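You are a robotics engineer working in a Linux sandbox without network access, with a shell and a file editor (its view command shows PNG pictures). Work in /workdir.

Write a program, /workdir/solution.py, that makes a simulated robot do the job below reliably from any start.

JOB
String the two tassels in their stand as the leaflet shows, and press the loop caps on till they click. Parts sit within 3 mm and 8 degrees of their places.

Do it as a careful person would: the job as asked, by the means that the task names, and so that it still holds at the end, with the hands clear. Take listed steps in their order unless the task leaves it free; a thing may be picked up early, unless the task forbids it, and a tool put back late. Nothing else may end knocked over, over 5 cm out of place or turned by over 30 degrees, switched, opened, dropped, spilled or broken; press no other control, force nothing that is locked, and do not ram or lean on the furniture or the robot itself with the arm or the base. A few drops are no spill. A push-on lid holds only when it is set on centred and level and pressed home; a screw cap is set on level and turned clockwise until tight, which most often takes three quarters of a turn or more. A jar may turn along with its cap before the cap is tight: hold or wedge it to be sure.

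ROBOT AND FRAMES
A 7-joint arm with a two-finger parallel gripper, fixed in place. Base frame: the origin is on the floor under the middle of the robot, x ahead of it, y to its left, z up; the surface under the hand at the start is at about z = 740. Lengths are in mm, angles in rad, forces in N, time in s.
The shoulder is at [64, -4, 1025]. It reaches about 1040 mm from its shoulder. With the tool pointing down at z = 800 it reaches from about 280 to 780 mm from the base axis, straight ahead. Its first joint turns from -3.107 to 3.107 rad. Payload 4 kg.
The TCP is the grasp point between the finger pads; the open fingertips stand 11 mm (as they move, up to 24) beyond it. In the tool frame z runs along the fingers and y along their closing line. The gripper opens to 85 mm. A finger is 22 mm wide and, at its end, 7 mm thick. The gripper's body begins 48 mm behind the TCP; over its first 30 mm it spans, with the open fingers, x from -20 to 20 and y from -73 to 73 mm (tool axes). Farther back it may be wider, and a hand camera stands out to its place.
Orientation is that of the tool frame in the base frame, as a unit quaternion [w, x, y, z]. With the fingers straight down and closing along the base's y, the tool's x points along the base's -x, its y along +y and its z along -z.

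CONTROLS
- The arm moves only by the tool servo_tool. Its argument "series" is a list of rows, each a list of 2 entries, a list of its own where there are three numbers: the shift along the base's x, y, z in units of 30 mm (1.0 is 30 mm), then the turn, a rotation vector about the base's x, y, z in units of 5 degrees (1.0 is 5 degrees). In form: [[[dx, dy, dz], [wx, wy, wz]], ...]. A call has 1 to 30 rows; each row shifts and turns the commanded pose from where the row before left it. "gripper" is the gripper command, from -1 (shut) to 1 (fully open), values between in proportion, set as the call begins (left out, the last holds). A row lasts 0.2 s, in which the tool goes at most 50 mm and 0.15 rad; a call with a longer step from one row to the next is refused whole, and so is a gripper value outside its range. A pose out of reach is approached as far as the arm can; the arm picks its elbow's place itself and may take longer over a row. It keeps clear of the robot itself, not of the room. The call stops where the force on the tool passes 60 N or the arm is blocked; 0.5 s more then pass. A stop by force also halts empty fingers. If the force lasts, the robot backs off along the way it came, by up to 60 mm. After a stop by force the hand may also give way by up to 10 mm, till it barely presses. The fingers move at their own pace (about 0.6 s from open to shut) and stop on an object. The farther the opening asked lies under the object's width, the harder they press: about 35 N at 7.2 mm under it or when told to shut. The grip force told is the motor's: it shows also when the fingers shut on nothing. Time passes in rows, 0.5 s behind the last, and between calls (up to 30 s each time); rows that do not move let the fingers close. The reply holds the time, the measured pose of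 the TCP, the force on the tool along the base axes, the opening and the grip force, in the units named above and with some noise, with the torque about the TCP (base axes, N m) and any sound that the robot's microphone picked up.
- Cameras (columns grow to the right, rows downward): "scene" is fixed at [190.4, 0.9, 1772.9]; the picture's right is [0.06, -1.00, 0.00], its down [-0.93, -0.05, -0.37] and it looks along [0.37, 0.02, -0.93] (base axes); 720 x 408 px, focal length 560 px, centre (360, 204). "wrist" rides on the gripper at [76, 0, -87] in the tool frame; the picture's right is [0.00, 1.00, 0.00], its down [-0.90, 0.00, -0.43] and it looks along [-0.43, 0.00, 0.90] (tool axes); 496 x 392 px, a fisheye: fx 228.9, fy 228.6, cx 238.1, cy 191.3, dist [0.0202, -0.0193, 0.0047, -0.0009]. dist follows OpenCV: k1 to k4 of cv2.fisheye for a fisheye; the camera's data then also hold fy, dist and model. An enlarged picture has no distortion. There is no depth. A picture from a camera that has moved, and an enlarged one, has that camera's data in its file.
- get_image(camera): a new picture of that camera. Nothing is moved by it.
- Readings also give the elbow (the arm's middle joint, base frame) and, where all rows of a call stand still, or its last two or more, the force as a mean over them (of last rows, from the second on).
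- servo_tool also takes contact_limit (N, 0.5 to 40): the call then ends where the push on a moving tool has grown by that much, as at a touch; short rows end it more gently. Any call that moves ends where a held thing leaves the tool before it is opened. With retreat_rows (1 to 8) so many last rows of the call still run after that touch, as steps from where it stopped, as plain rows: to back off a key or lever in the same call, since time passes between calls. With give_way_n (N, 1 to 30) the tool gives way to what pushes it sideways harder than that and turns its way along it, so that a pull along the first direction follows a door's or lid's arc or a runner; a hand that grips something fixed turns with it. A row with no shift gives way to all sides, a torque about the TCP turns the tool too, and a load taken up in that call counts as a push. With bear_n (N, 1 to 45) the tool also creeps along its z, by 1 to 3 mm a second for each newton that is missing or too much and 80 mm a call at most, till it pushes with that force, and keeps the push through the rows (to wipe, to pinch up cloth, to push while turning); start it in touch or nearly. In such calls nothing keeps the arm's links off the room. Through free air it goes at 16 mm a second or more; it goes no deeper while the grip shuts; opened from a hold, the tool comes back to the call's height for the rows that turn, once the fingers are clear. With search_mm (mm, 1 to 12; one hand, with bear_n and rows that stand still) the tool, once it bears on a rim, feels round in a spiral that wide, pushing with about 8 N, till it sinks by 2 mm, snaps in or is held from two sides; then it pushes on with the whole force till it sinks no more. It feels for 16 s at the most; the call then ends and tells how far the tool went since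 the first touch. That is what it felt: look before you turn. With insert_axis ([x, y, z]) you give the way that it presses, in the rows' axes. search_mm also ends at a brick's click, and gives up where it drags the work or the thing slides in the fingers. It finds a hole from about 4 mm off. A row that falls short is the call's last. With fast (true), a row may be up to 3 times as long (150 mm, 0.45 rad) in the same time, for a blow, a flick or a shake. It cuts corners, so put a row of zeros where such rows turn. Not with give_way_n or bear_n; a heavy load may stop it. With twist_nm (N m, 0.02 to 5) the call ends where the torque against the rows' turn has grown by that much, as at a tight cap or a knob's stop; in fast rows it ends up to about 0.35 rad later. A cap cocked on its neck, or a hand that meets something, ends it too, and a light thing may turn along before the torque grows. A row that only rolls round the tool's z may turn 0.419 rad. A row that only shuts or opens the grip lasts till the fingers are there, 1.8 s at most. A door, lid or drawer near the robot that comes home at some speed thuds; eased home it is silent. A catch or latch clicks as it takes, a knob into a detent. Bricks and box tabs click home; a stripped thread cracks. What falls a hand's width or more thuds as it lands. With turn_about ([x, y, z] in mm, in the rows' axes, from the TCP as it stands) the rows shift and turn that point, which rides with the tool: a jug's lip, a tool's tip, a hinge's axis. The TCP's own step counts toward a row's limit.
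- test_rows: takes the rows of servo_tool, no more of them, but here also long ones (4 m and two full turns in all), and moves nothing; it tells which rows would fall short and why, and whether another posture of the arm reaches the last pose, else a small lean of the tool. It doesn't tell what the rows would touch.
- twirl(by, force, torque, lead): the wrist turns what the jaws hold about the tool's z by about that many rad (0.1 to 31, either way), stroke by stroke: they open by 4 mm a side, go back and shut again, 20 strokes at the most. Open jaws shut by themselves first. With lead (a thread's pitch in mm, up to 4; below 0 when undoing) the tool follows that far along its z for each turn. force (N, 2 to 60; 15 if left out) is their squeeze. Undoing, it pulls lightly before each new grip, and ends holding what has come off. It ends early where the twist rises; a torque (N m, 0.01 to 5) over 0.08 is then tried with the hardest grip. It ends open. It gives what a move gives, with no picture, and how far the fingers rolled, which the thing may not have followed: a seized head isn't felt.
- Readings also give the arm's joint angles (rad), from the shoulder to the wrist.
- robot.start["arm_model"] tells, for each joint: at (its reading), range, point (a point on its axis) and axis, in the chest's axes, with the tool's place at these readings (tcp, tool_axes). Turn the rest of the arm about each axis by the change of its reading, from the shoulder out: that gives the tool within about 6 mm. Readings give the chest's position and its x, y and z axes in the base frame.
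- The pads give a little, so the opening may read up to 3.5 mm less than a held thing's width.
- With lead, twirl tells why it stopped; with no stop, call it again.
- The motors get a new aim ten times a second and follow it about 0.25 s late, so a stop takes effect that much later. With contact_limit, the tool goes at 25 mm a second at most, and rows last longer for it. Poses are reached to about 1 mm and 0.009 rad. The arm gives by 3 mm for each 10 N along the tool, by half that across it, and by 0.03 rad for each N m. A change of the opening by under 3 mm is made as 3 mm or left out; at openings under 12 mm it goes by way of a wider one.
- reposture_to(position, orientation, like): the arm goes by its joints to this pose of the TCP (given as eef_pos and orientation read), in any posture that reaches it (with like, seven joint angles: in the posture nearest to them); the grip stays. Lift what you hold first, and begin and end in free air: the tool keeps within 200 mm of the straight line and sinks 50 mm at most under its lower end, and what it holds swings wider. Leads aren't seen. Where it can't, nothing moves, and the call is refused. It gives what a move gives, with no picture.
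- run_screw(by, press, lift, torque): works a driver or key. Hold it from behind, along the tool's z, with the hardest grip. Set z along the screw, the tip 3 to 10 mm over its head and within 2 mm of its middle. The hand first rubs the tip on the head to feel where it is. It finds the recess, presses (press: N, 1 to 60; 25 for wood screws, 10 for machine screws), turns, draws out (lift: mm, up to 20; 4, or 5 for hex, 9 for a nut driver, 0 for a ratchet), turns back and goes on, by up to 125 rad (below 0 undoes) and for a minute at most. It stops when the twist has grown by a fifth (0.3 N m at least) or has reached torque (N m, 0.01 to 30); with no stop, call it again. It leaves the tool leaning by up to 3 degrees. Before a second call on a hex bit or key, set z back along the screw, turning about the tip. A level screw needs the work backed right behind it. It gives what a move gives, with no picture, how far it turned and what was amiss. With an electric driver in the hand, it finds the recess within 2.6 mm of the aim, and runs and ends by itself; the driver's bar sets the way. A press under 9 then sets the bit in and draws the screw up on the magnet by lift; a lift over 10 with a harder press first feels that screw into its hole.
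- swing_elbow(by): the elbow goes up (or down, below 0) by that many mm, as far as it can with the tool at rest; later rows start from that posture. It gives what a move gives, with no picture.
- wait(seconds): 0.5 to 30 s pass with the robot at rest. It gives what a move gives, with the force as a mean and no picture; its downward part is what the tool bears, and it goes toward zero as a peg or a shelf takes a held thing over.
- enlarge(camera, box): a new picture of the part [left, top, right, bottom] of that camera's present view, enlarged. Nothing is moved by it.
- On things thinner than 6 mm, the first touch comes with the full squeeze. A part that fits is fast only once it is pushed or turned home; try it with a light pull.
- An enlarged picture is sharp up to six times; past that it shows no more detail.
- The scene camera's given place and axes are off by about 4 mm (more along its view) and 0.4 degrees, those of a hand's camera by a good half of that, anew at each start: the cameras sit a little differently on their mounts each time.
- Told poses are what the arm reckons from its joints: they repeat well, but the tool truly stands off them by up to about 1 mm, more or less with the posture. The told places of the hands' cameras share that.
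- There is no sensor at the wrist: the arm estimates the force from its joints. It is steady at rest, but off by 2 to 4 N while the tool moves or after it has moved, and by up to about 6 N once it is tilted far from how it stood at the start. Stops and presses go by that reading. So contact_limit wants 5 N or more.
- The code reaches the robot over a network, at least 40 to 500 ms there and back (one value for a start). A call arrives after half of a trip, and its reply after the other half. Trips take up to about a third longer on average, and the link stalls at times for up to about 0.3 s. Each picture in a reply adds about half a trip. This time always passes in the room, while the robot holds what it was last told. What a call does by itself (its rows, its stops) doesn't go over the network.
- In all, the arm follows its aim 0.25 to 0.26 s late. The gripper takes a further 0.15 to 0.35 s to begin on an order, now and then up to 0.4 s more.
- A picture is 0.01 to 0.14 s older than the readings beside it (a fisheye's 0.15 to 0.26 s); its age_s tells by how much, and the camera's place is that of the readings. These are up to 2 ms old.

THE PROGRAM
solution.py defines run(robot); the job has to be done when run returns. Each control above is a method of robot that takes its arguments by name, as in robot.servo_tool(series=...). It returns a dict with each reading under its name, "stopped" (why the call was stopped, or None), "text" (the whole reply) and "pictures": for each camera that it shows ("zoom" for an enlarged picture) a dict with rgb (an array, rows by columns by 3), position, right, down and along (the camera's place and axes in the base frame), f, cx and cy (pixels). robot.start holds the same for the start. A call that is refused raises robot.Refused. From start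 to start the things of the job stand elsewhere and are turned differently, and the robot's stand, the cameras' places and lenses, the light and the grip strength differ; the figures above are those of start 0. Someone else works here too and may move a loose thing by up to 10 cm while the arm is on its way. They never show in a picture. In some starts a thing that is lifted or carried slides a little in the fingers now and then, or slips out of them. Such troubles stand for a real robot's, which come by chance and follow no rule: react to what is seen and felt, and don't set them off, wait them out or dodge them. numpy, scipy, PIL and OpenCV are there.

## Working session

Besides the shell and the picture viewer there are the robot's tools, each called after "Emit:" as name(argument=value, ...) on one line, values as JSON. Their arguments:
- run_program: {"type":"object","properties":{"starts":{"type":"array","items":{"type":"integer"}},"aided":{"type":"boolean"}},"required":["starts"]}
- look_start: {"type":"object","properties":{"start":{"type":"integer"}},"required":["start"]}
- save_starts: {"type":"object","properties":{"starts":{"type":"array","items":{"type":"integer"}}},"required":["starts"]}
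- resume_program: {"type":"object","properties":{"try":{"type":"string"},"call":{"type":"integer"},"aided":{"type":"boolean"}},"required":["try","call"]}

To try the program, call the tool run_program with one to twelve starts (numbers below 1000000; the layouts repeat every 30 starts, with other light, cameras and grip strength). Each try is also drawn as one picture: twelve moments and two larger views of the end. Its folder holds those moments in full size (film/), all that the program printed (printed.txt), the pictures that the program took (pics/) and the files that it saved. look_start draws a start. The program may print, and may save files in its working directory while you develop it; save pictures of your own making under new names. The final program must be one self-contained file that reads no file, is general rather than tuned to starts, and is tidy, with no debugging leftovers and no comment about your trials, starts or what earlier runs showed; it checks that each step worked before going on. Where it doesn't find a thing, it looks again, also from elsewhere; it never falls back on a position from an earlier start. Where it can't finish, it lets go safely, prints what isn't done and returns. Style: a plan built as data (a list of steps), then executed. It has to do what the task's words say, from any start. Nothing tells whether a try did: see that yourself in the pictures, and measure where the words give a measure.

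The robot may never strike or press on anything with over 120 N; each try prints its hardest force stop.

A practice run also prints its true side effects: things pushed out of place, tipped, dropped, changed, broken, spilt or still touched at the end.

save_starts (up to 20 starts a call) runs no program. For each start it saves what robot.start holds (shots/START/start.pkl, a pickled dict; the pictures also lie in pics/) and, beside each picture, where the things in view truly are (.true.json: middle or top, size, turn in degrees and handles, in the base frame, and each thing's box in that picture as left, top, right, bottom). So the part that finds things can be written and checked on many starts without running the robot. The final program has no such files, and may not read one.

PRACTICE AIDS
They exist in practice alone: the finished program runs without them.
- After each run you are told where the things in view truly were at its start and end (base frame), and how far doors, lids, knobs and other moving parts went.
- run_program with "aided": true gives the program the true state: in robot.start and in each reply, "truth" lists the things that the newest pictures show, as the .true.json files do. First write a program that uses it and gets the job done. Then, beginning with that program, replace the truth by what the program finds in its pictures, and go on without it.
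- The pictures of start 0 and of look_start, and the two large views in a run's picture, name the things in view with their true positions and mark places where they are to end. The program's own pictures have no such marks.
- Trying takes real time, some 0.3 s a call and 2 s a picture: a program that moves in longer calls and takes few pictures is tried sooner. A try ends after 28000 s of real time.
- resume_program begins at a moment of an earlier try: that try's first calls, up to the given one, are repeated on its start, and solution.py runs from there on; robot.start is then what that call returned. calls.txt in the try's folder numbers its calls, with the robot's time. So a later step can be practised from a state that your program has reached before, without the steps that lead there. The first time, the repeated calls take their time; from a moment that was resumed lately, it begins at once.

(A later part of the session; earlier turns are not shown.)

```bash
cd /workdir; cat src/p1_base.py src/p2_vision.py
```

```text
"""String two tie-back tassels in their stand and press the loop caps on.

Things are found by colour in the wrist camera's pictures and measured by fitting their outlines.
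The hand holds a part at a slant, so that the stem passes in front of the gripper's body.
Lengths are in mm, forces in N and angles in degrees, except for joint angles (rad).
"""
from copy import copy
from dataclasses import dataclass, replace
from functools import cached_property
from itertools import product

import cv2
import numpy as np
from scipy.ndimage import gaussian_filter1d
from scipy.spatial.transform import Rotation

UP = np.array([0.0, 0.0, 1.0])


class Setback(Exception):
    """An attempt at a step went wrong; the step can be tried afresh."""


# ---------------------------------------------------------------- geometry

@dataclass(frozen=True, eq=False)
class Pose:
    """A frame: its axes as columns, and its origin."""
    axes: np.ndarray
    at: np.ndarray

    def __call__(self, points):
        return np.asarray(points, float) @ self.axes.T + self.at

    def __matmul__(self, other):
        return Pose(self.axes @ other.axes, self(other.at))

    def local(self, points):
        return (np.asarray(points, float) - self.at) @ self.axes

    def inverse(self):
        return Pose(self.axes.T, -self.at @ self.axes)

    def moved(self, shift):
        return Pose(self.axes, self.at + shift)

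    def spun(self, angle):
        return Pose(self.axes @ turn("Z", angle), self.at)

    def resembles(self, other):
        return np.linalg.norm(self.at - other.at) < 25 and np.trace(self.axes.T @ other.axes) > 2.7

    @property
    def z(self):
        return self.axes[:, 2]


def unit(vectors):
    return vectors / (np.linalg.norm(vectors, axis=-1, keepdims=True) + 1e-12)


def ramp(values, low, high):
    return np.clip((values - low) / (high - low), 0.0, 1.0)


def wrapped(angle, period=360.0):
    return (angle + period / 2) % period - period / 2


def heading(vector):
    return np.degrees(np.arctan2(vector[1], vector[0]))


def angle_between(a, b):
    return np.degrees(np.arccos(np.clip(unit(a) @ unit(b), -1.0, 1.0)))


def turn(order, angles):
    return Rotation.from_euler(order, angles, degrees=True).as_matrix()


def axes_along(z):
    """The base axes, tipped the shortest way onto a new z."""
    return turn("ZYZ", [heading(z), angle_between(z, UP), -heading(z)])


def hand_axes(azimuth, slant, roll=0.0):
    """Tool axes with the camera's side toward azimuth and the fingers slanted that way."""
    return turn("ZXY", [azimuth, roll, -slant]) @ np.diag([1.0, -1.0, -1.0])


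def hand_angles(axes):
    """The inverse of hand_axes."""
    azimuth, roll, pitch = Rotation.from_matrix(axes * [1, -1, -1]).as_euler("ZXY", degrees=True)
    return np.array([azimuth, -pitch, roll])


def ring(radius, z, count):
    angles = np.linspace(0, 2 * np.pi, count, endpoint=False)
    return np.column_stack([radius * np.cos(angles), radius * np.sin(angles), np.full(count, z)])


def lathe(profile, count):
    return np.vstack([ring(radius, z, count) for radius, z in profile])


def dotted(corners, spacing):
    """Points along a line through some corners."""
    return np.vstack([*(np.linspace(a, b, int(np.linalg.norm(b - a) / spacing) + 1, endpoint=False)
                        for a, b in zip(corners, corners[1:])), corners[-1]])


def rectangle(half, z, spacing):
    """Points round a rectangle, clockwise."""
    corners = np.array([(1, 1), (1, -1), (-1, -1), (-1, 1), (1, 1)]) * half
    return np.pad(dotted(corners, spacing)[:-1], ((0, 0), (0, 1)), constant_values=z)


def extent(profile, cosines):
    """How far a turned shape reaches along directions that have these cosines to its axis."""
    cosines = np.clip(cosines, -1.0, 1.0)[..., None]
    return (profile[:, 1] * cosines + profile[:, 0] * np.sqrt(1 - cosines ** 2)).max(axis=-1)


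# ---------------------------------------------------------------- the kit

@dataclass(frozen=True, eq=False)
class Kind:
    """A sort of part. Its frame lies in the middle of its foot, with z along its hole."""
    name: str
    colour: str
    profile: np.ndarray         # (radius, z) from foot to top
    waist: float                # the z at which it is gripped
    reversible: bool = False
    roughness: float = 0.0      # how far its ribs stand out of the profile

    @property
    def height(self):
        return self.profile[-1, 1]

    @property
    def middle(self):
        return UP * self.height / 2

    @property
    def width(self):
        return 2 * np.interp(self.waist, self.profile[:, 1], self.profile[:, 0])

    @property
    def radius(self):
        """That of a ball round its body."""
        return np.linalg.norm(self.profile - [0, self.height / 2], axis=1).max()


def bead(name, colour, height, radii, roughness=0.0):
    """A part that is the same either way up, from its radii between waist and end."""
    levels = np.array([0.0, 0.3, 0.55, 0.75, 0.9, 1.0])
    profile = np.column_stack([np.r_[radii[:0:-1], radii], np.r_[1 - levels[:0:-1], 1 + levels] * height / 2])
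    return Kind(name, colour, profile, height / 2, True, roughness)


SKIRT = Kind("tassel skirt", "red", np.array([(25.0, 0), (20.6, 66.5), (17.5, 70)]), 52.0, roughness=0.4)
RUFF = bead("ruff", "yellow", 13, [26.0, 25.8, 25.3, 24.3, 22.2, 18.0], roughness=1.0)
BELL = Kind("bell mould", "red", np.array([(20.0, 0), (20.9, 2.9), (21.1, 7.1), (20.3, 12.9), (18.6, 18.6),
                                           (15.9, 22.9), (13.4, 25.7), (11.3, 27.5), (6.0, 29)]), 7.0)
COLLAR = bead("collar", "cream", 9, [15.1, 15.0, 14.7, 14.3, 13.4, 11.1], roughness=0.6)
BALL = bead("ball mould", "yellow", 27, [15.8, 15.45, 14.4, 12.9, 10.55, 6.0])
DISC = bead("disc bead", "green", 9, [12.4, 12.3, 12.0, 11.5, 10.85, 9.15])
SMALL = bead("small bead", "red", 16, [10.45, 10.25, 9.65, 8.9, 7.7, 5.1])
CAP = Kind("loop cap", "yellow", np.array([(8.5, 0), (8.5, 12.7), (4.1, 17)]), 10.5)
KINDS = (SKIRT, RUFF, BELL, COLLAR, BALL, DISC, SMALL, CAP)     # in the leaflet's order
BEADS = KINDS[1:-1]

PLAY = {SKIRT: 1.5, SMALL: 2.8}         # between a part's top and the next one's foot
BORE, CHAMFER = 2.75, 1.0
STEM_RADIUS, STEM_TOP = 2.0, 183.8
LOOP_Z, LOOP_RADIUS, LOOP_WIRE = 22.65, 6.7, 1.2

TABLE_Z, MAT_Z = 740.0, 749.0
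MAT_HALF = np.array([158.0, 428.0])     # the mat's x points away from the robot
MAT_BORDER = 8.0
TABLE_HALF = np.array([400.0, 690.0])   # round the mat's middle
STAND_HALF = np.array([39.0, 111.0])
STAND_PLATE, STAND_TOP = 20.0, 38.0
SOCKET_Y = (65.0, -65.0)
SOCKET_RINGS = ((32.9, STAND_TOP), (28.2, STAND_TOP), (26.2, 35.6), (26.2, STAND_PLATE))    # (radius, z), inward
LEAFLET_HALF, LEAFLET_LENGTH, LEAFLET_LEAN = 208.0, 297.0, 33.5
LEAFLET_SECTION = np.array([(0.0, 0.0, 0.0), turn("Y", LEAFLET_LEAN) @ UP * LEAFLET_LENGTH, (190.0, 0.0, 0.0)])


def stem_profile(start):
    """The skirt's stem from a height upward."""
    return np.array([(STEM_RADIUS, start), (STEM_RADIUS, STEM_TOP - 2.4), (0.8, STEM_TOP)])


def loop_line(count, radius=LOOP_RADIUS):
    """A circle round a cap's loop, which lies in the cap's y-z plane."""
    return ring(radius, 0.0, count)[:, [2, 0, 1]] + LOOP_Z * UP


def seat_height(kind):
    """The height of a strung part's foot over the skirt's foot; for a cap, before it is pressed."""
    return sum(below.height + PLAY.get(below, 0.0) for below in KINDS[:KINDS.index(kind)])


def entry_depth(kind):
    """How far a part goes down from the socket's rim, or the stem's tip, to its seat."""
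    return STAND_TOP - STAND_PLATE if kind is SKIRT else STEM_TOP - seat_height(kind)


@dataclass(eq=False)
class Part:
    kind: Kind
    pose: Pose

    @staticmethod
    def along(kind, middle, axis):
        return Part(kind, Pose(axes_along(axis), middle - axis * kind.height / 2))

    @property
    def middle(self):
        return self.pose(self.kind.middle)

    @property
    def tilt(self):
        return self.lean(UP)

    def lean(self, direction):
        angle = angle_between(self.pose.z, direction)
        return min(angle, 180 - angle) if self.kind.reversible else angle

    @cached_property
    def solids(self):
        """The part as convex solids, each given by points on its surface."""
        solids = [lathe(dotted(self.kind.profile, 7), 20)]
        if self.kind is SKIRT:
            solids.append(lathe(dotted(stem_profile(SKIRT.height), 6), 4))
        if self.kind is CAP:
            solids.append(loop_line(12, LOOP_RADIUS + LOOP_WIRE))
        return [self.pose(solid) for solid in solids]

    @property
    def points(self):
        return np.vstack(self.solids)

    def turned(self, axes):
        """The part with other axes, and its middle where it is."""
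        return Part(self.kind, Pose(axes, self.middle - axes @ self.kind.middle))

    def flipped(self):
        return self.turned(self.pose.axes * [1, -1, -1])


# ---------------------------------------------------------------- pictures

# How well a pixel matches a material, from its log ratios red/green and green/blue.
COLOURS = {
    "red": lambda rg, gb: ramp(rg, 0.10, 0.22) * ramp(-gb, -0.03, 0.01),
    "yellow": lambda rg, gb: ramp(gb, 0.31, 0.43) * ramp(gb - rg, 0.10, 0.20) * ramp(rg, -0.02, 0.08),
    "cream": lambda rg, gb: ramp(-abs(gb - 0.14), -0.10, -0.06) * ramp(-abs(rg - 0.055), -0.09, -0.045),
    "green": lambda rg, gb: ramp(gb - rg, 0.21, 0.31) * ramp(-rg, 0.06, 0.14),
    "walnut": lambda rg, gb: ramp(rg, 0.06, 0.14) * ramp(gb, -0.02, 0.02) * ramp(rg - gb, -0.05, 0.01),
    "felt": lambda rg, gb: ramp(-rg, 0.03, 0.07) * ramp(gb - rg, 0.06, 0.11),
}


class View:
    """A picture without distortion, and the camera that took it."""

    def __init__(self, picture, mount=None, cast=0.0):
        told = Pose(np.column_stack([picture[key] for key in ("right", "down", "along")]),
                    np.asarray(picture["position"], float))
        self.camera = told @ mount if mount else told
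        self.f = picture["f"]
        self.centre = np.array([picture["cx"], picture["cy"]]) - 0.5
        self.rgb = cv2.GaussianBlur(np.asarray(picture["rgb"], np.float32), (0, 0), 0.7)
        self.log = (np.log(cv2.GaussianBlur(self.rgb, (0, 0), 0.7) + 8) - cast).astype(np.float32)
        self.size = np.array(self.rgb.shape[1::-1])
        self.blind = np.pad(np.zeros(self.size[::-1] - 6, bool), 3, constant_values=True)

    def project(self, points):
        local = self.camera.local(points)
        return self.centre + self.f * local[..., :2] / np.maximum(local[..., 2:], 1.0)

    def ray(self, pixels):
        plane = (np.asarray(pixels, float) - self.centre) / self.f
        return unit(plane @ self.camera.axes[:, :2].T + self.camera.z)

    def on_level(self, pixels, z):
        rays = self.ray(pixels)
        return self.camera.at + rays * (z - self.camera.at[2]) / np.minimum(rays[..., 2:], -0.05)

    def scale(self, points):
        """Pixels to a millimetre."""
        return self.f / np.maximum(self.camera.local(points)[..., 2], 1.0)

    def shows(self, points):
        columns, rows = np.clip(self.project(points), 0, self.size - 1).astype(int).T
        return ~self.blind[rows, columns]

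    def without(self, solids):
        """The same view, but blind where some convex solids show."""
        view = copy(self)
        view.blind = self.blind | grown(self.cover(solids), 2)
        return view

    def colour_cast(self):
        """The tint of the brightest areas, which are the grey table and the leaflet."""
        pixels = self.log.reshape(-1, 3)
        bright = pixels[pixels.mean(axis=1) >= np.percentile(pixels.mean(axis=1), 75)]
        return np.median(bright - bright.mean(axis=1, keepdims=True), axis=0)

    def cover(self, solids):
        """The pixels that convex solids take up."""
        mask = np.zeros(self.rgb.shape[:2], np.uint8)
        for points in solids:
            pixels = np.clip(self.project(points), -2e4, 2e4).astype(np.int32)
            cv2.fillConvexPoly(mask, cv2.convexHull(pixels), 1)
        return mask > 0

    def filled(self, colour, outline):
        """The share of the area within some pixels' hull that has a colour."""
        mask = np.zeros(self.rgb.shape[:2], np.uint8)
        cv2.fillConvexPoly(mask, cv2.convexHull(np.clip(outline, -2e4, 2e4).astype(np.int32)), 1)
        return likeness(self.log[mask > 0], colour).sum() / max(mask.sum(), 1)

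    def patches(self, colour, thinnest):
        """Outlines of the patches of a colour, largest first, less whatever is thinner than so many pixels."""
        mask = ((likeness(self.log, colour) > 0.5) & ~self.blind).astype(np.uint8)
        outlines, _ = cv2.findContours(mask, cv2.RETR_LIST, cv2.CHAIN_APPROX_SIMPLE)
        for outline in outlines:
            if cv2.contourArea(outline) < 16 * thinnest ** 2:
                cv2.drawContours(mask, [outline], -1, 1, -1)
        brush = cv2.getStructuringElement(cv2.MORPH_ELLIPSE, (int(thinnest) | 1,) * 2)
        outlines, _ = cv2.findContours(cv2.morphologyEx(mask, cv2.MORPH_OPEN, brush),
                                       cv2.RETR_EXTERNAL, cv2.CHAIN_APPROX_NONE)
        return [outline[:, 0] for outline in sorted(outlines, key=cv2.contourArea, reverse=True)]

    def find_edges(self, pixels, normals, reach, colour):
        """For each pixel, how far along its normal the likeliest edge lies, and how clear that is (0 to 1)."""
        steps = np.arange(-np.ceil(reach) - 3, np.ceil(reach) + 3.1, 0.25)
        grid = pixels[:, None] + steps[:, None] * normals[:, None]
        rgb = sample(self.rgb, grid)
        contrast = rgb @ np.array([[1, 0, 0.15], [-1, 1, 0.15], [0, -1, 0.15]]) / (rgb.mean((1, 2), keepdims=True) + 15)
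        score = 4 * np.linalg.norm(gaussian_filter1d(contrast, 3, axis=1, order=1), axis=2)[:, 10:-10]
        if colour:
            inside = likeness(sample(self.log, grid), colour)
            score *= 0.1 + np.maximum(inside[:, :-20] - inside[:, 20:], 0)
        steps = steps[10:-10]
        peaks = np.pad((score[:, 1:-1] >= score[:, :-2]) & (score[:, 1:-1] >= score[:, 2:]), ((0, 0), (1, 1)))
        best = (score * peaks * np.exp(-0.5 * (steps / reach) ** 2)).argmax(axis=1)
        return steps[best], ramp((score * peaks)[np.arange(len(best)), best], 0.004, 0.016)


def grown(mask, pixels):
    return cv2.dilate(mask.astype(np.uint8), np.ones((2 * pixels + 1,) * 2)) > 0


def sample(image, pixels):
    grid = pixels.reshape(len(pixels), -1, 2).astype(np.float32)
    values = cv2.remap(image, grid, None, cv2.INTER_LINEAR, borderMode=cv2.BORDER_REPLICATE)
    return values.reshape(*pixels.shape[:-1], 3)


def likeness(log, colour):
    return COLOURS[colour](log[..., 0] - log[..., 1], log[..., 1] - log[..., 2])


# ---------------------------------------------------------------- fitting shapes to edges

@dataclass
class Edges:
    """Points of a shape that should lie on edges in a picture, and the edges' normals there."""
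    points: np.ndarray
    normals: np.ndarray
< truncated lines 376-411 >
...kind.middle)) @ pose.z
    if abs(facing) < 0.5:
        return []
    end, inward = (kind.height, -CHAMFER) if facing > 0 else (0.0, CHAMFER)
    rim, near, far = (pose(ring(radius, z, 24)) for radius, z in
                      ((BORE + CHAMFER, end), (BORE, end + inward), (BORE, kind.height - end - inward)))
    return [curve_edges(view, rim, room=0.45, faint=True),
            curve_edges(view, near, room=0.8, faint=True).where(overlaps(view, near, rim)),
            curve_edges(view, far, room=0.5, faint=True).where(overlaps(view, far, near))]


def cap_edges(pose, view):
    """The outline of a cap's body, its shoulder, and both flanks of its loop."""
    body, wire, eye = pose(lathe(CAP.profile, 60)), pose(loop_line(30)), pose.local(view.camera.at)
    outline, shoulder = outline_edges(view, body, 90), ring(*CAP.profile[1], 40)
    edges = [outline.where(pose.local(outline.points)[:, 2] < CAP.height - 1),
             curve_edges(view, pose(shoulder), room=1.5, faint=True).where(shoulder[:, :2] @ unit(eye)[:2] > 2)]
    tangents = np.roll(wire, -1, axis=0) - np.roll(wire, 1, axis=0)
    sideways = unit(np.cross(tangents, wire - view.camera.at))
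    for side in (1, -1):
        flank = curve_edges(view, wire + side * LOOP_WIRE * sideways, side * tangents, room=2.0)
        on_body = overlaps(view, flank.points, body, 0.5)
        edges += [replace(flank, colour=CAP.colour).where(~on_body), flank.where(on_body & (eye[2] > CAP.height))]
    return edges


def part_edges(kind, pose, view):
    if kind is CAP:
        return cap_edges(pose, view)
    body = pose(lathe(kind.profile, 60))
    edges = [outline_edges(view, body, 130, colour=kind.colour, roughness=kind.roughness)]
    if kind is SKIRT:
        return edges + [outline_edges(view, pose(lathe(stem_profile(kind.height), 16)), 60, colour="yellow")]
    return edges + hole_edges(kind, pose, view)


def fit(pose, views, edges_of, reaches, slack, pivot=(0, 0, 0), axes=np.eye(3)):
    """Moves a shape till its edges lie on those in the pictures.

    reaches: how far to search, round by round. slack: how far off the given pose may be, as shifts
    along and turns about the axes. Returns the pose and the share of the edges that match.
    """
    slack = np.r_[np.broadcast_to(slack[0], 3), np.radians(np.broadcast_to(slack[1], 3))]
    springs = np.kron(np.eye(2), axes) / slack
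    stiffness, total, match = springs @ springs.T, np.zeros(6), 0.0
    for reach in reaches:
        centre, found = pose(pivot), []
        for view in views:
            for edges in edges_of(pose, view):
                edges = edges.where(view.shows(edges.points))
                if len(edges.points) == 0 or edges.faint and reach > 4:
                    continue
                pixels, scale = view.project(edges.points), view.scale(edges.points)
                span = max(1.5, min(reach + edges.roughness, edges.room) * np.median(scale))
                offsets, clarity = view.find_edges(pixels, edges.normals, span, edges.colour)
                rays = view.ray(pixels + offsets[:, None] * edges.normals)
                planes = unit(np.cross(edges.normals[:, ::-1] * [-1, 1] @ view.camera.axes[:, :2].T, rays))
                gaps = np.sum(planes * (view.camera.at - edges.points), axis=1)
                found.append(np.column_stack([planes, np.cross(edges.points - centre, planes), gaps, clarity,
                                              0.08 + 0.5 / scale + edges.roughness, np.full(len(gaps), edges.faint)]))
        if not found:
            return pose, 0.0
        found = np.vstack(found)
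        slopes, (gaps, clarity, noise, faint) = found[:, :6], found[:, 6:].T
        step = np.zeros(6)
        for leeway in reach * np.array([0.7, 0.5, 0.35, 0.25, 0.15]):
            weights = 0.2 * clarity / noise ** 2 / (1 + ((gaps - slopes @ step) / (1.5 * noise + leeway)) ** 2) ** 2
            step = np.linalg.solve((slopes.T * weights) @ slopes + stiffness,
                                   (slopes.T * weights) @ gaps - stiffness @ total)
        total += step
        twist = Rotation.from_rotvec(step[3:]).as_matrix()
        pose = Pose(twist @ pose.axes, centre + step[:3] + twist @ (pose.at - centre))
        match = np.average(clarity * (np.abs(gaps - slopes @ step) < 2 * noise + 0.15), weights=1.001 - faint)
    return pose, match


def best_match(fits):
    return max(fits, key=lambda result: result[1])


def fit_from(shifts, pose, *arguments):
    """The best of the fits that begin at some shifts from a pose."""
    return best_match(fit(pose.moved(shift), *arguments) for shift in shifts)


# ---------------------------------------------------------------- recognising parts

def directions(count):
    """Directions spread evenly over a sphere, the first one straight up."""
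    z, angles = np.linspace(1, -1, count), np.arange(count) * np.pi * (3 - np.sqrt(5))
    return np.column_stack([np.sqrt(1 - z ** 2) * np.cos(angles), np.sqrt(1 - z ** 2) * np.sin(angles), z])


def match_outlines(kind, sightings, axes, guess, slack):
    """For each trial axis, the middle at which a part best fills its outlines, and the misfit that is left."""
    profile = np.vstack([kind.profile, [(5.5, 27.0), (2.0, 31.0)]]) if kind is CAP else kind.profile
    planes, offsets, around = [], [], ring(1.0, 0.0, 48)[:, :2]
    for view, outline in sightings:
        touching = view.ray(outline[(outline @ around.T).argmax(axis=0)])
        planes.append(unit(np.cross(around[:, ::-1] * [-1, 1] @ view.camera.axes[:, :2].T, touching)))
        offsets.append(planes[-1] @ (view.camera.at - guess))
    planes = np.vstack(planes)
    gaps = np.concatenate(offsets) - extent(profile - [0, kind.height / 2], axes @ planes.T) - 0.6 * kind.roughness
    stiffness = (3.0 / slack) ** 2
    shifts = np.linalg.solve(planes.T @ planes + stiffness * np.eye(3), planes.T @ gaps.T).T
    misfit = np.sum((gaps - shifts @ planes.T) ** 2, axis=1) + stiffness * np.sum(shifts ** 2, axis=1)
    return guess + shifts, np.sqrt(misfit / len(planes))


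def hole_evidence(kind, view, middles, axes):
    """For each trial pose of a bead, how much the place where its hole would show looks like a hole."""
    facing = np.sum(unit(view.camera.at - middles) * axes, axis=1, keepdims=True)
    across = unit(np.cross(axes, [0.6, 0.8, 0.01]))
    circle = np.einsum("kc,cjd->jkd", ring(1.0, 0.0, 12)[:, :2], np.array([across, np.cross(axes, across)]))

    def colours(radius, depth):
        centres = middles + np.sign(facing) * axes * (kind.height / 2 - depth)
        return sample(view.log, view.project(centres[:, None] + radius * circle))

    rings = [colours(BORE - 0.8, CHAMFER), colours(BORE + CHAMFER / 2, CHAMFER / 2), colours(BORE + 1.7, 0.0)]
    contrast = np.ptp(rings, axis=0).mean(axis=2)
    return (np.sqrt(np.percentile(contrast, 25, axis=1)) - 0.25) * ramp(np.abs(facing[:, 0]), 0.25, 0.45)


def refine(part, views, reaches, slack, axes=np.eye(3)):
    """A part fitted to the pictures, and how well it matches them in outline and colour."""
    kind = part.kind
    pose, match = fit(part.pose, views, lambda pose, view: part_edges(kind, pose, view), reaches, slack,
                      kind.middle, axes)
    part = Part(kind, pose)
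    filled = np.mean([view.filled(kind.colour, view.project(part.solids[0])) for view in views])
    return part, min(match, filled / 0.7)


def loop_evidence(cap, view):
    """How much of a cap's loop shows beside its body, less how much fails to."""
    wire = cap.pose(loop_line(40))
    shown = likeness(sample(view.log, view.project(wire)), CAP.colour)
    return np.mean((3 * shown - 2) * ~overlaps(view, wire, cap.solids[0], 0.5))


def refine_any_roll(part, views, reaches, slack):
    """As refine, for a part whose turn about its own axis is not known; only a cap's loop shows that."""
    if part.kind is not CAP:
        return refine(part, views, reaches, slack)
    results = [refine(Part(CAP, part.pose.spun(roll)), views, reaches, slack) for roll in range(0, 180, 15)]
    merits = [match + 0.5 * np.mean([loop_evidence(cap, view) for view in views]) for cap, match in results]
    return refine(results[np.argmax(merits)][0], views, reaches[-2:], slack)


def recognise(kind, views, guess):
    """A part whose middle is near a guess, lying any way round, and how well it matches."""
    sightings = []
    for view in views:
        spot = tuple(view.project(guess).tolist())
        patches = [patch for patch in view.patches(kind.colour, (1.0 if kind is CAP else 4.0) * view.scale(guess))
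                   if cv2.contourArea(patch) > 0.35 * kind.width * kind.height * view.scale(guess) ** 2]
        if patches:
            sightings.append((view, max(patches, key=lambda patch: cv2.pointPolygonTest(patch, spot, True))))
    if not sightings:
        return None, 0.0
    axes = directions(1500)
    axes = axes[axes[:, 2] >= (-0.45 if kind is SKIRT else 0.0 if kind.reversible else -1.0)]
    middles, cost = match_outlines(kind, sightings, axes, guess, 60.0)
    if kind in BEADS:
        cost -= np.mean([hole_evidence(kind, view, middles, axes) for view in views], axis=0)
    trials = []
    for _ in range(4 if kind is CAP else 1):
        best = cost.argmin()
        trials.append(Part.along(kind, middles[best], axes[best]))
        cost[axes @ axes[best] > 0.9] = np.inf
    reaches = (12, 6, 3, 1.5, 1) if kind is SKIRT else (2.5, 1.5, 1, 0.7)
    results = [refine_any_roll(part, views, reaches, (15.0, 15.0)) for part in trials]
    on_its_loop = ramp(np.array([part.tilt for part, _ in results]), 140, 165)      # no cap stays standing so
    return results[np.argmax([match for _, match in results] - 0.2 * on_its_loop)]


def find_held(expected, view, tool, opening):
    """A part between the fingers, where it may have slid or swung, and how well it matches."""
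    kind, clear = expected.kind, view.without(tool(hand_corners(opening)[:2]))

    def fitted(part, slide, swing, reach=4.0):
        reaches = np.minimum(reach, (4, 2.5, 1.5, 1, 0.7))
        return refine(part, [clear], reaches, ((slide, 0.5, slide), (1.5, swing, 1.5)), tool.axes)

    def merit(result):
        part, match = result
        hole = hole_evidence(kind, view, part.middle[None], part.pose.z[None])[0] if kind in BEADS else 1.0
        loop = loop_evidence(part, view) if kind is CAP else 0.0
        strayed = np.linalg.norm(part.middle - expected.middle) + part.lean(expected.pose.z) / 4
        return match + 2 * min(hole - 0.15, 0.0) + 0.5 * loop - 0.04 * np.sqrt(strayed)

    unmoved = max((fitted(expected, 0.7, 3.0, reach) for reach in (4.0, 1.5)), key=merit)
    if min(merit(unmoved), unmoved[1]) > 0.85:
        return unmoved
    swung = [expected.turned(tool.axes @ turn("Y", swing) @ tool.axes.T @ expected.pose.axes) for swing in (-18, 0, 18)]
    trials = [Part(kind, trial.pose.moved(tool.axes @ (-x, 0.0, z) * (10 if kind is SKIRT else 5)))
              for trial, x, z in product(swung, range(-1, 3), range(-1, 3))]
    if kind in BEADS:
        trials.append(recognise(kind, [view], expected.middle)[0] or expected)
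    moved = max((fitted(trial, 3.0, 6.0) for trial in trials), key=merit)
    return moved if merit(moved) > merit(unmoved) + 0.07 else unmoved


def spot_parts(view, ground, hidden):
    """The parts that a wide picture shows in full, roughly placed."""
    margins = grown(view.blind | view.cover(hidden), 2)
    scale, axes, found = view.f / (view.camera.at[2] - MAT_Z), directions(120), []
    for colour, thinnest in (("red", 6), ("yellow", 6), ("cream", 9), ("green", 6)):
        for patch in view.patches(colour, thinnest * scale):
            if (margins[patch[:, 1], patch[:, 0]].any() or cv2.contourArea(patch) < 110 * scale ** 2
                    or view.filled(colour, patch) < 0.45):
                continue
            trials = []
            for kind in (kind for kind in KINDS if kind.colour == colour):
                middles, misfit = match_outlines(kind, [(view, patch)], axes, ground(view, patch, kind), 5.0)
                best = (misfit + 0.4 * (axes[:, 2] < 1)).argmin()
                trials.append((misfit[best], Part.along(kind, middles[best], axes[best])))
            misfit, part = min(trials, key=lambda trial: trial[0])
            if misfit < 3.0:
                found.append(part)
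    return found


# ---------------------------------------------------------------- the hand's shape

def fingertip(opening):
    """How far the fingertips stand beyond the TCP: they swing out on an arc as they shut."""
    return np.sqrt(57.5 ** 2 - (opening / 2 - 5.65) ** 2) - 33.0


def hand_boxes(opening):
    """The hand as boxes in the tool frame, each by its least and greatest corner: fingers first, from their tips."""
    gap, tip = opening / 2, fingertip(opening)
    finger = np.array([((-11, gap, tip - 38), (11, gap + 7.5, tip)),
                       ((-7, gap + 7, tip - 38), (7, gap + 15, tip - 6)),
                       ((-20, min(gap, 12), -48), (20, gap + 38, tip - 40))])
    body = [((-20, -73, -78), (20, 73, -48)), ((-30, -73, -105), (30, 73, -78)), ((-60, -22, -124), (-36, 22, -85))]
    cameras = [((64, -17, -120), (100, 17, -80)), ((38, -8, -130), (70, 8, -108)), ((30, -47, -170), (80, 47, -143))]
    wrist = [((-38, -38, -260), (38, 38, -105)), ((-65, -65, -360), (65, 65, -255))]
    return np.sort([box * [1, side, 1] for box in finger for side in (1, -1)] + body + cameras + wrist, axis=1)


def hand_corners(opening):
    return hand_boxes(opening)[:, list(product((0, 1), repeat=3)), (0, 1, 2)]


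def hand_gap(boxes, points):
    """The least distance between boxes and points."""
    outside = np.maximum(np.maximum(boxes[:, :1] - points, points - boxes[:, 1:]), 0.0)
    return np.sqrt(np.einsum("bpc,bpc->bp", outside, outside).min(initial=1e6))


def finger_edges(opening, pose, view):
    """The outline of the finger pads as the wrist camera sees them."""
    inner, outer, tip = opening / 2, opening / 2 + 6.6, fingertip(opening)
    lines = [((11, outer, tip - 9), (11, outer, tip - 4)), ((-11, inner, tip - 30), (-11, inner, tip - 7)),
             ((-5, inner, tip), (5, inner, tip)), ((9.6, inner + 1, tip - 1.4), (9.6, outer - 1, tip - 1.4))]
    ends = np.array([np.array(line) * [1, side, 1] for line in lines for side in (1, -1)])
    points = np.linspace(ends[:, 0], ends[:, 1], 12).reshape(-1, 3)
    return [curve_edges(view, pose(points), np.tile(ends[:, 1] - ends[:, 0], (12, 1)) @ pose.axes.T)]


def camera_mount(view, tool, opening):
    """How the camera sits off its told place, from where the fingers show, and how well they match."""
    shifts = np.array(list(product((0, -3, 3), (0, -3, 3), [0]))) @ view.camera.axes.T
    seen, match = fit_from(shifts, tool, [view], lambda pose, view: finger_edges(opening, pose, view),
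                           (3, 2, 1, 0.5, 0.5), (6.0, 0.1), tool.local(view.camera.at))
    return view.camera.inverse() @ tool @ seen.inverse() @ view.camera, match
```

```bash
cd /workdir; sed -n 118,162p src/p2_vision.py; cat src/p3_arm.py src/p4_bench.py
```

```text
@dataclass
class Edges:
    """Points of a shape that should lie on edges in a picture, and the edges' normals there."""
    points: np.ndarray
    normals: np.ndarray
    colour: str = None          # what lies on the inner side, if that is known
    roughness: float = 0.0
    room: float = np.inf        # how far to search without meeting the shape's next edge
    faint: bool = False         # faint edges guide a fit once it is near, but don't count in its match

    def where(self, keep):
        return replace(self, points=self.points[keep], normals=self.normals[keep])


def curve_edges(view, points, tangents=None, **traits):
    """Edges along a curve in space, which is closed unless its tangents are given."""
    if tangents is None:
        tangents = np.roll(points, -1, axis=0) - np.roll(points, 1, axis=0)
    along = unit(view.project(points + 0.1 * unit(tangents)) - view.project(points))
    return Edges(points, along[:, ::-1] * [1, -1], **traits)


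def outline_edges(view, solid, count, **traits):
    """Edges round the outline of a convex solid."""
    corners = solid[cv2.convexHull(view.project(solid).astype(np.float32), returnPoints=False)[:, 0]]
    corners = np.vstack([corners, corners[:1]])
    run = np.r_[0, np.cumsum(np.linalg.norm(np.diff(view.project(corners), axis=0), axis=1))]
    stops = np.linspace(0, run[-1], count, endpoint=False)
    return curve_edges(view, np.column_stack([np.interp(stops, run, c) for c in corners.T]), **traits)


def overlaps(view, points, solid, margin=0.0):
    """Which points fall within the outline of a convex solid, grown by a margin."""
    hull = cv2.convexHull(view.project(solid).astype(np.float32))
    depths = [cv2.pointPolygonTest(hull, (float(u), float(v)), True) for u, v in view.project(points)]
    return np.array(depths) > -margin * view.scale(points)


def hole_edges(kind, pose, view):
    """The rim of a bead's hole, and the gap through which one sees along it."""
    facing = unit(view.camera.at - pose(kind.middle)) @ pose.z
    if abs(facing) < 0.5:
        return []
    end, inward = (kind.height, -CHAMFER) if facing > 0 else (0.0, CHAMFER)
    rim, near, far = (pose(ring(radius, z, 24)) for radius, z in
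# ---------------------------------------------------------------- the arm

CRUISE_Z = 1015.0       # an empty hand with its TCP at this height clears everything on the table
UPPER_ARM, FOREARM, HAND_LENGTH = 420.8, 314.3, 309.5
WRIST_REACH = (275.0, 724.0)
WIDE_OPEN = 85.0
TOUCH = 6.0
CAMERA = Pose(np.array([[0, -0.9029, -0.4298], [1, 0, 0], [0, -0.4298, 0.9029]]), np.array([75.6, -0.5, -87.5]))
RAISED = {1: 0.0, 3: 1.5}       # shoulder and elbow angles at which the hand is high however the wrist turns
STILL = [[0.0, 0.0, 0.0], [0.0, 0.0, 0.0]]


class Arm:
    """Moves the tool by poses and takes pictures with its camera."""

    def __init__(self, robot):
        self.robot = robot
        self.model = {name: np.array(values) for name, values in robot.start["arm_model"].items()}
        self.chest = Pose(np.transpose(robot.start["chest axes"]), np.array(robot.start["chest position"]))
        self.shoulder = self.chest(self.model["point"][0] * [1, 1, 0])
        self.lens = robot.start["pictures"]["wrist"]
        self.mount = Pose(np.eye(3), np.zeros(3))       # the true camera in the frame of the told one
        self.cast = np.zeros(3, np.float32)
        self.clicks = 0
        self.note(robot.start)
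        self.aim = self.pose

    def note(self, reply):
        self.reply = reply
        self.clicks += any(line.startswith("heard") and ("snap" in line or "click" in line)
                           for line in reply["text"].splitlines())
        w, x, y, z = reply["orientation"]
        self.pose = Pose(Rotation.from_quat([x, y, z, w]).as_matrix(), np.array(reply["eef_pos"], float))

    def wrist(self, pose):
        return pose.at - HAND_LENGTH * pose.z - self.shoulder

    def posture(self, pose):
        """Joint angles with the elbow up that reach a pose, or None."""
        wrist = self.wrist(pose)
        distance, outward = np.linalg.norm(wrist), np.hypot(*wrist[:2])
        if not WRIST_REACH[0] < distance < WRIST_REACH[1] or outward < 200:
            return None
        elbow = np.arccos((distance ** 2 - UPPER_ARM ** 2 - FOREARM ** 2) / (2 * UPPER_ARM * FOREARM))
        swing = np.arctan2(wrist[1], wrist[0])
        lean = np.arctan2(outward, wrist[2]) - np.arctan2(FOREARM * np.sin(elbow), UPPER_ARM + FOREARM * np.cos(elbow))
        hand = Rotation.from_euler("ZY", [swing, lean + elbow]).as_matrix().T @ pose.axes * [-1, -1, 1]
        options = [(-np.arctan2(s * hand[1, 2], s * hand[0, 2]), s * np.arccos(np.clip(hand[2, 2], -1, 1)),
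                    -np.arctan2(s * hand[2, 1], -s * hand[2, 0])) for s in (1, -1)]
        options = [q for q in options if np.all(np.abs(q) < (2.95, 1.97, 2.95))]
        if not options:
            return None
        return np.r_[swing, lean, 0.0, elbow, min(options, key=lambda q: abs(q[0]) + abs(q[2]))]

    def pose_of(self, joints):
        """The tool's pose at some joint angles."""
        model, pose = self.model, self.chest
        for point, axis, change in zip(model["point"], model["axis"], joints - model["at"]):
            spin = Rotation.from_rotvec(change * axis).as_matrix()
            pose = pose @ Pose(spin, point - spin @ point)
        return pose @ Pose(model["tool_axes"].T, model["tcp"])

    def strain(self, pose):
        """How awkward a pose is to reach: about 0 if it is easy, and infinite if it is out of reach."""
        joints = self.posture(pose)
        if joints is None:
            return np.inf
        distance, (twist, bend, roll) = np.linalg.norm(self.wrist(pose)), np.abs(joints[4:])
        limits = ramp(-distance, -310, -275) + ramp(distance, 695, 725) + ramp(bend, 1.7, 2.0)
        return limits + 0.15 * (twist + roll) + ramp(twist, 2.3, 3.0) + ramp(roll, 2.3, 3.0)

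    def above(self, pose, height):
        """A pose raised to a height, and drawn in if that takes it out of reach."""
        raised = pose.moved(UP * max(0.0, height - pose.at[2]))
        wrist = self.wrist(raised)
        excess = np.hypot(*wrist[:2]) - np.sqrt((WRIST_REACH[1] - 8) ** 2 - wrist[2] ** 2)
        return raised.moved(-max(0.0, excess) * unit(wrist * [1, 1, 0]))

    def rows(self, path):
        return [[((b.at - a.at) / 30).tolist(),
                 (Rotation.from_matrix(b.axes @ a.axes.T).as_rotvec(degrees=True) / 5).tolist()]
                for a, b in zip([self.aim, *path], path)]

    def can_follow(self, path, onward):
        stride = -(-len(path) // (30 - len(onward)))
        return "fall short" not in self.robot.test_rows(series=self.rows([*path[::-stride][::-1], *onward]))["text"]

    def follow(self, path, **options):
        """Goes through the poses, one a row. True if nothing stopped it."""
        for first in range(0, len(path), 30):
            piece, start = path[first:first + 30], self.aim
            self.note(self.robot.servo_tool(series=self.rows(piece), **options))
            self.aim = piece[-1]
            if self.reply["stopped"] or np.linalg.norm(self.pose.at - self.aim.at) > 25:
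                way = unit(self.aim.at - start.at)
                reached = start.moved(way * (way @ (self.pose.at - start.at)))
                self.aim = reached if "contact_limit" in options else self.pose
                return False
        return True

    def line(self, goal, step=40.0):
        twist = Rotation.from_matrix(goal.axes @ self.aim.axes.T).as_rotvec()
        shift = goal.at - self.aim.at
        count = int(np.ceil(max(np.linalg.norm(shift) / step, np.linalg.norm(twist) / 0.12, 1)))
        return [Pose(Rotation.from_rotvec(twist * share).as_matrix() @ self.aim.axes, self.aim.at + shift * share)
                for share in np.arange(1, count + 1) / count]

    def arc(self, goal, step=40.0):
        """A path round the shoulder that keeps the wrist within reach and never winds the hand past its stop."""
        farthest = max(np.hypot(*self.wrist(pose)[:2]) for pose in (self.aim, goal))

        def polar(pose):
            offset, (azimuth, slant, roll) = pose.at - self.shoulder, hand_angles(pose.axes)
            twist = wrapped(azimuth - heading(self.wrist(pose)))
            nearest = min(np.hypot(*self.wrist(pose)[:2]), 330)
            return [heading(offset), np.hypot(*offset[:2]), offset[2], twist, slant, roll, nearest]

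        def cartesian(bearing, radius, height, twist, slant, roll, nearest):
            ahead, aside, _ = HAND_LENGTH * hand_axes(twist, slant, roll)[:, 2]
            ahead += np.clip(np.sqrt(max(radius ** 2 - aside ** 2, 0.0)) - ahead, nearest, max(farthest, 640))
            swing = bearing - heading((ahead, aside))
            return Pose(hand_axes(swing + twist, slant, roll), self.shoulder + turn("Z", swing) @ (ahead, aside, height))

        count = 1
        while True:
            path = [cartesian(*values) for values in np.linspace(polar(self.aim), polar(goal), count + 1)[1:]]
            longest = (np.linalg.norm(self.rows(path), axis=2) / (step / 30, step / 27)).max()
            if longest <= 1:
                return path
            count = int(count * longest) + 1

    def fly(self, path):
        """A move through free air."""
        if not self.follow(path):
            raise Setback(f"a move was cut short ({self.reply['stopped'] or 'out of reach'})")

    def go(self, goal, step=40.0):
        self.fly(self.line(goal, step))

    def feel(self, shift, step, limit):
        """A straight move that ends at a touch. True if it went all the way."""
        return self.follow(self.line(self.aim.moved(shift), step), contact_limit=limit)

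    def settle(self, goal, tolerance=0.4):
        """Goes to a nearby pose and trims what the joints' coarse steps leave over."""
        self.go(goal, 15.0)
        for _ in range(5):
            error = goal.at - self.pose.at
            if np.linalg.norm(error * [1, 1, 0.5]) < tolerance:
                break
            self.go(self.aim.moved(np.clip(0.75 * error, -2, 2)))

    def rise(self, height=CRUISE_Z, step=40.0):
        """Lifts the tool, and edges outward where the robot's own body is in the way."""
        for _ in range(4):
            if self.aim.at[2] > height - 2 or self.follow(self.line(self.above(self.aim, height), step)):
                return
            if self.reply["stopped"]:
                break
            self.feel(15 * unit(self.wrist(self.aim) * [1, 1, 0]), 5, TOUCH)
        raise Setback(f"the hand could not rise ({self.reply['stopped'] or 'out of reach'})")

    def swing(self, joints):
        """Goes to a posture by the joints. False if the robot finds no way there."""
        pose = self.pose_of(joints)
        x, y, z, w = Rotation.from_matrix(pose.axes).as_quat().tolist()
        try:
            self.note(self.robot.reposture_to(position=pose.at.tolist(), orientation=[w, x, y, z],
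                                              like=joints.tolist()))
        except self.robot.Refused:
            return False
        self.aim = self.pose
        if self.reply["stopped"]:
            raise Setback(f"a move was cut short ({self.reply['stopped']})")
        return True

    def reposture(self, goal):
        """Goes by the joints to a pose over a high one, into the elbow-up posture: at once, or else in stages."""
        ends = (self.posture(self.above(goal, goal.at[2] + extra)) for extra in (70, 35, 0))
        end = next((joints for joints in ends if joints is not None), None)
        self.rise(goal.at[2] + 70)
        if end is None or self.swing(end):
            return
        start = self.reply["joint angles"]
        raised = [[RAISED.get(index, angle) for index, angle in enumerate(joints)] for joints in (start, end)]
        for joints in dotted(np.array([start, *raised, end]), 1.0)[1:]:
            self.swing(joints)

    def travel(self, goal, onward=()):
        """Crosses over the table to a high pose, in a posture from which the onward poses can be reached."""
        self.rise(goal.at[2])
        if not self.can_follow(self.arc(goal), onward):
            self.reposture(goal)
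            if not self.can_follow(self.arc(goal), onward):
                raise Setback("the arm finds no way to a pose")
        self.fly(self.arc(goal))
        self.aim = self.aim.moved((self.pose.at - self.aim.at) / 2)     # summed rows drift

    def outlook(self, point, aside, height):
        """A high pose from which the camera looks down on a point, past the fingertips."""
        offset = point - self.shoulder
        lean = np.interp(np.hypot(*offset[:2]), (200, 420, 700, 950), (-18, 0, 0, 22))
        axes, sight = hand_axes(heading(offset), lean + 10), hand_axes(heading(offset), lean)[:, 2]
        camera = axes @ CAMERA.at
        at = point + sight * (height + camera[2] - point[2]) / sight[2] - camera + aside * axes[:, 1]
        return self.above(Pose(axes, at), height)

    def overlook(self, point, aside=0.0, height=CRUISE_Z):
        """Takes the empty hand over a point, and unwinds the arm if it has become twisted."""
        goal = self.outlook(point, aside, height)
        self.travel(goal)
        joints = self.reply["joint angles"]
        if abs(joints[2]) > 0.9 or abs(joints[4]) > 1.7:
            self.reposture(goal)
            self.travel(goal)

    def open_to(self, width):
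        self.note(self.robot.servo_tool(series=[STILL] * 2, gripper=float(np.clip(2 * width / WIDE_OPEN - 1, -1, 1))))

    def grips(self, width):
        """Whether the fingers are pressing on something about so wide."""
        return self.reply["grasp_force"] > 8 and -6.5 < self.reply["opening"] - width < 4

    def fingers(self):
        """What of the hand shows in its camera, as solids."""
        return list(self.pose(hand_corners(self.reply["opening"])[:7]))

    def look(self, point, radius):
        """An enlarged picture of what lies within a radius of a point."""
        x, y, z = (self.pose @ CAMERA).local(point)
        scale = self.lens["f"] * np.arctan2(np.hypot(x, y), z) / (np.hypot(x, y) + 1e-9)
        size = np.array(self.lens["rgb"].shape[1::-1])
        half = max(size[0] / 12, self.lens["f"] * np.arctan(radius / np.linalg.norm([x, y, z])))
        centre = np.clip([self.lens["cx"] + scale * x, self.lens["cy"] + scale * y], half, size - half)
        self.note(self.robot.wait(seconds=0.5))
        reply = self.robot.enlarge(camera="wrist", box=np.r_[centre - half, centre + half].tolist())
        return View(reply["pictures"]["zoom"], self.mount, self.cast)

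    def look_from_two_sides(self, point, radius):
        self.overlook(point, -50)
        first = self.look(point, radius)
        self.go(self.aim.moved(100 * self.aim.axes[:, 1]))
        return [first, self.look(point, radius)]


# ---------------------------------------------------------------- the table

def oblong(points):
    """The frame (x across it, away from the robot) and half sizes of the least rectangle round some points."""
    (x, y), size, angle = cv2.minAreaRect(points[:, :2].astype(np.float32))
    outward = heading((x, y))
    angle = outward + wrapped(angle + 90 * (size[0] > size[1]) - outward, 180)
    return Pose(turn("Z", angle), np.array([x, y, MAT_Z])), np.sort(size) / 2


def within(frame, half, points):
    """Which points lie over a rectangle."""
    return np.all(np.abs(frame.local(points)[..., :2]) < half, axis=-1)


def spot_mat(views):
    """The rough frame of the mat, or None. The arm may cut it into several patches."""
    trials = []
    for count in (1, 2, 3):
        patches = [view.on_level(patch, MAT_Z) for view in views for patch in view.patches("felt", 7)[:count]]
        patches = [patch for patch in patches if cv2.contourArea(patch[:, :2].astype(np.float32)) > 30000 / count]
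        if patches:
            frame, half = oblong(np.vstack(patches))
            trials.append((frame, 1 - np.abs(half / (MAT_HALF - MAT_BORDER) - 1).max()))
    frame, match = best_match(trials or [(None, 0.0)])
    return frame if match > 0.65 else None


def mat_edges(pose, view):
    return [curve_edges(view, pose(rectangle(MAT_HALF - MAT_BORDER, 0.0, 12)), colour="felt")]


def leaflet_edges(pose, view):
    """The lower part of the leaflet's outline, and its picture of the stand from above."""
    face = pose @ Pose(turn("Y", LEAFLET_LEAN - 90), np.zeros(3))
    outline = rectangle((LEAFLET_LENGTH / 2, LEAFLET_HALF), 0.0, 6) + (LEAFLET_LENGTH / 2, 0, 0)
    return [curve_edges(view, face(outline)).where(outline[:, 0] < 120),
            curve_edges(view, face(rectangle((24.5, 69.5), 0.0, 4) + (43, -128.5, 0)), colour="walnut")]


def spot_stand(view, mat):
    """The rough frame of the stand, or None."""
    for patch in view.patches("walnut", 9):
        frame, half = oblong(view.on_level(patch, MAT_Z + STAND_PLATE))
        if np.all(np.abs(half - STAND_HALF) < 12) and within(mat, MAT_HALF, frame.at):
            return frame
    return None


def stand_edges(pose, view):
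    """The outline of the stand's plate, and of each socket its rim, its chamfer and what shows of its floor."""
    edges = [curve_edges(view, pose(rectangle(STAND_HALF, STAND_PLATE, 5)), colour="walnut")]
    for y in SOCKET_Y:
        outer, inner, chamfer, floor = (pose(ring(radius, z, 48) + (0, y, 0)) for radius, z in SOCKET_RINGS)
        edges[0] = edges[0].where(~overlaps(view, edges[0].points, outer))
        edges += [curve_edges(view, circle) for circle in (outer, inner, chamfer)]
        edges.append(curve_edges(view, floor).where(overlaps(view, floor, chamfer)))
    return edges


class Bench:
    """What is known of the table: mat, stand and leaflet, the loose parts, and the tassels so far."""

    def __init__(self, mat, stand, leaflet):
        self.mat, self.stand, self.leaflet = mat, stand, leaflet
        self.card = leaflet(np.vstack([dotted(LEAFLET_SECTION, 9) + (0, y, 0)
                                       for y in np.linspace(-LEAFLET_HALF, LEAFLET_HALF, 48)]))
        rims = [stand(ring(*SOCKET_RINGS[0], 36) + (0, y, 0)) for y in SOCKET_Y]
        self.fixtures = np.vstack([self.card, stand(rectangle(STAND_HALF, STAND_PLATE, 6)), *rims])
        self.loose = []
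        self.tassels = ([], [])

    def level(self, points, margin=0.0):
        """The height of what lies under points: table, mat, stand or leaflet."""
        on_stand, on_leaflet = (np.moveaxis(frame.local(points), -1, 0) for frame in (self.stand, self.leaflet))
        on_card = (np.abs(on_leaflet[1]) < LEAFLET_HALF + margin) & (on_leaflet[0] > -margin)
        on_socket = np.hypot(on_stand[0], np.abs(on_stand[1]) - SOCKET_Y[0]) < SOCKET_RINGS[0][0] + margin
        return np.select(
            [on_socket, within(self.stand, STAND_HALF + margin, points), within(self.mat, MAT_HALF + margin, points), on_card],
            [MAT_Z + STAND_TOP, MAT_Z + STAND_PLATE, MAT_Z, TABLE_Z + (on_leaflet[0] + margin) / np.tan(np.radians(LEAFLET_LEAN))],
            TABLE_Z)

    def ground(self, view, patch, kind):
        """The middle of a part that lies on the ground and shows as a patch."""
        spot = view.on_level(patch.mean(axis=0), MAT_Z + kind.height / 2)
        return view.on_level(patch.mean(axis=0), min(self.level(spot), MAT_Z + STAND_PLATE) + kind.height / 2)

    def in_the_open(self, view, point):
        """Whether a part can be seen at a point; the leaflet's pictures of parts seem to lie behind it."""
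        behind = self.leaflet.local(point)[0] > 10 and overlaps(view, [point], self.card)[0]
        return within(self.mat, TABLE_HALF, point) and not behind

    def seat(self, kind, side):
        """Where a part belongs."""
        tassel = self.tassels[side]
        foot = tassel[0].pose.at if tassel else self.stand((0.0, SOCKET_Y[side], STAND_PLATE))
        return Pose(self.stand.axes, foot + seat_height(kind) * UP)

    def solids(self, parts=()):
        """The solids of the tassels and of some more parts."""
        return [solid for part in (*parts, *self.tassels[0], *self.tassels[1]) for solid in part.solids]

    def obstacles(self, excepted):
        """Points on all that the hand has to keep clear of."""
        parts = [part for part in (*self.loose, *self.tassels[0], *self.tassels[1]) if part not in excepted]
        return np.vstack([self.fixtures, *(part.points for part in parts)])

    def forget(self, spot):
        self.loose = [part for part in self.loose if np.linalg.norm(part.middle - spot) > 19]

    def note(self, part):
        self.forget(part.middle)
        self.loose.append(part)

    def take_in(self, view, fingers):
        """Notes the loose parts in a wide picture, and forgets those that it shows to have gone."""
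        for part in list(self.loose):
            body, others = part.solids[0], self.solids(other for other in self.loose if other is not part)
            if (view.shows(body).all() and view.filled(part.kind.colour, view.project(body)) < 0.05
                    and not (view.cover([body]) & view.cover(others + fingers)).any()):
                self.loose.remove(part)
        for part in spot_parts(view, self.ground, self.solids() + fingers):
            if self.in_the_open(view, part.middle):
                self.note(part)

    def traces(self, kind, view, fingers):
        """Where a part may lie half hidden: at patches of its colour that no noted part accounts for."""
        scale = view.f / (view.camera.at[2] - MAT_Z)
        spots = [self.ground(view, patch, kind)
                 for patch in view.without(self.solids(self.loose) + fingers).patches(kind.colour, 6 * scale)
                 if 0.5 < cv2.contourArea(patch) / (kind.radius * scale) ** 2 < 6]
        return [Part.along(kind, spot, UP) for spot in spots if self.in_the_open(view, spot)]

    def at_rest(self, part, views):
        """A measured part, fitted again as standing or lying on level ground, where it nearly does so."""
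        if part.kind.reversible and part.pose.z[2] < 0:
            part = part.flipped()
        flat = self.level(part.points, 2).max() == self.level(part.middle, -4)
        frame = turn("Z", heading(part.pose.z))
        if part.tilt < (18 if flat else 7):
            tilt = 0.0
        elif flat and part.kind is CAP and abs(part.tilt - 90) < 10:
            tilt = 90.0
        else:
            return part
        rested = part.turned(frame @ turn("Y", tilt - part.tilt) @ frame.T @ part.pose.axes)
        gap = rested.solids[0][:, 2].min() - self.level(rested.middle)
        if abs(gap) > 6:
            return part
        slack = ((4.0, 4.0, 0.01), (15.0 if tilt else 0.01, 0.01, 10.0))
        return refine(Part(part.kind, rested.pose.moved(-gap * UP)), views, (2.5, 1.5, 1, 0.7), slack, frame)[0]
```

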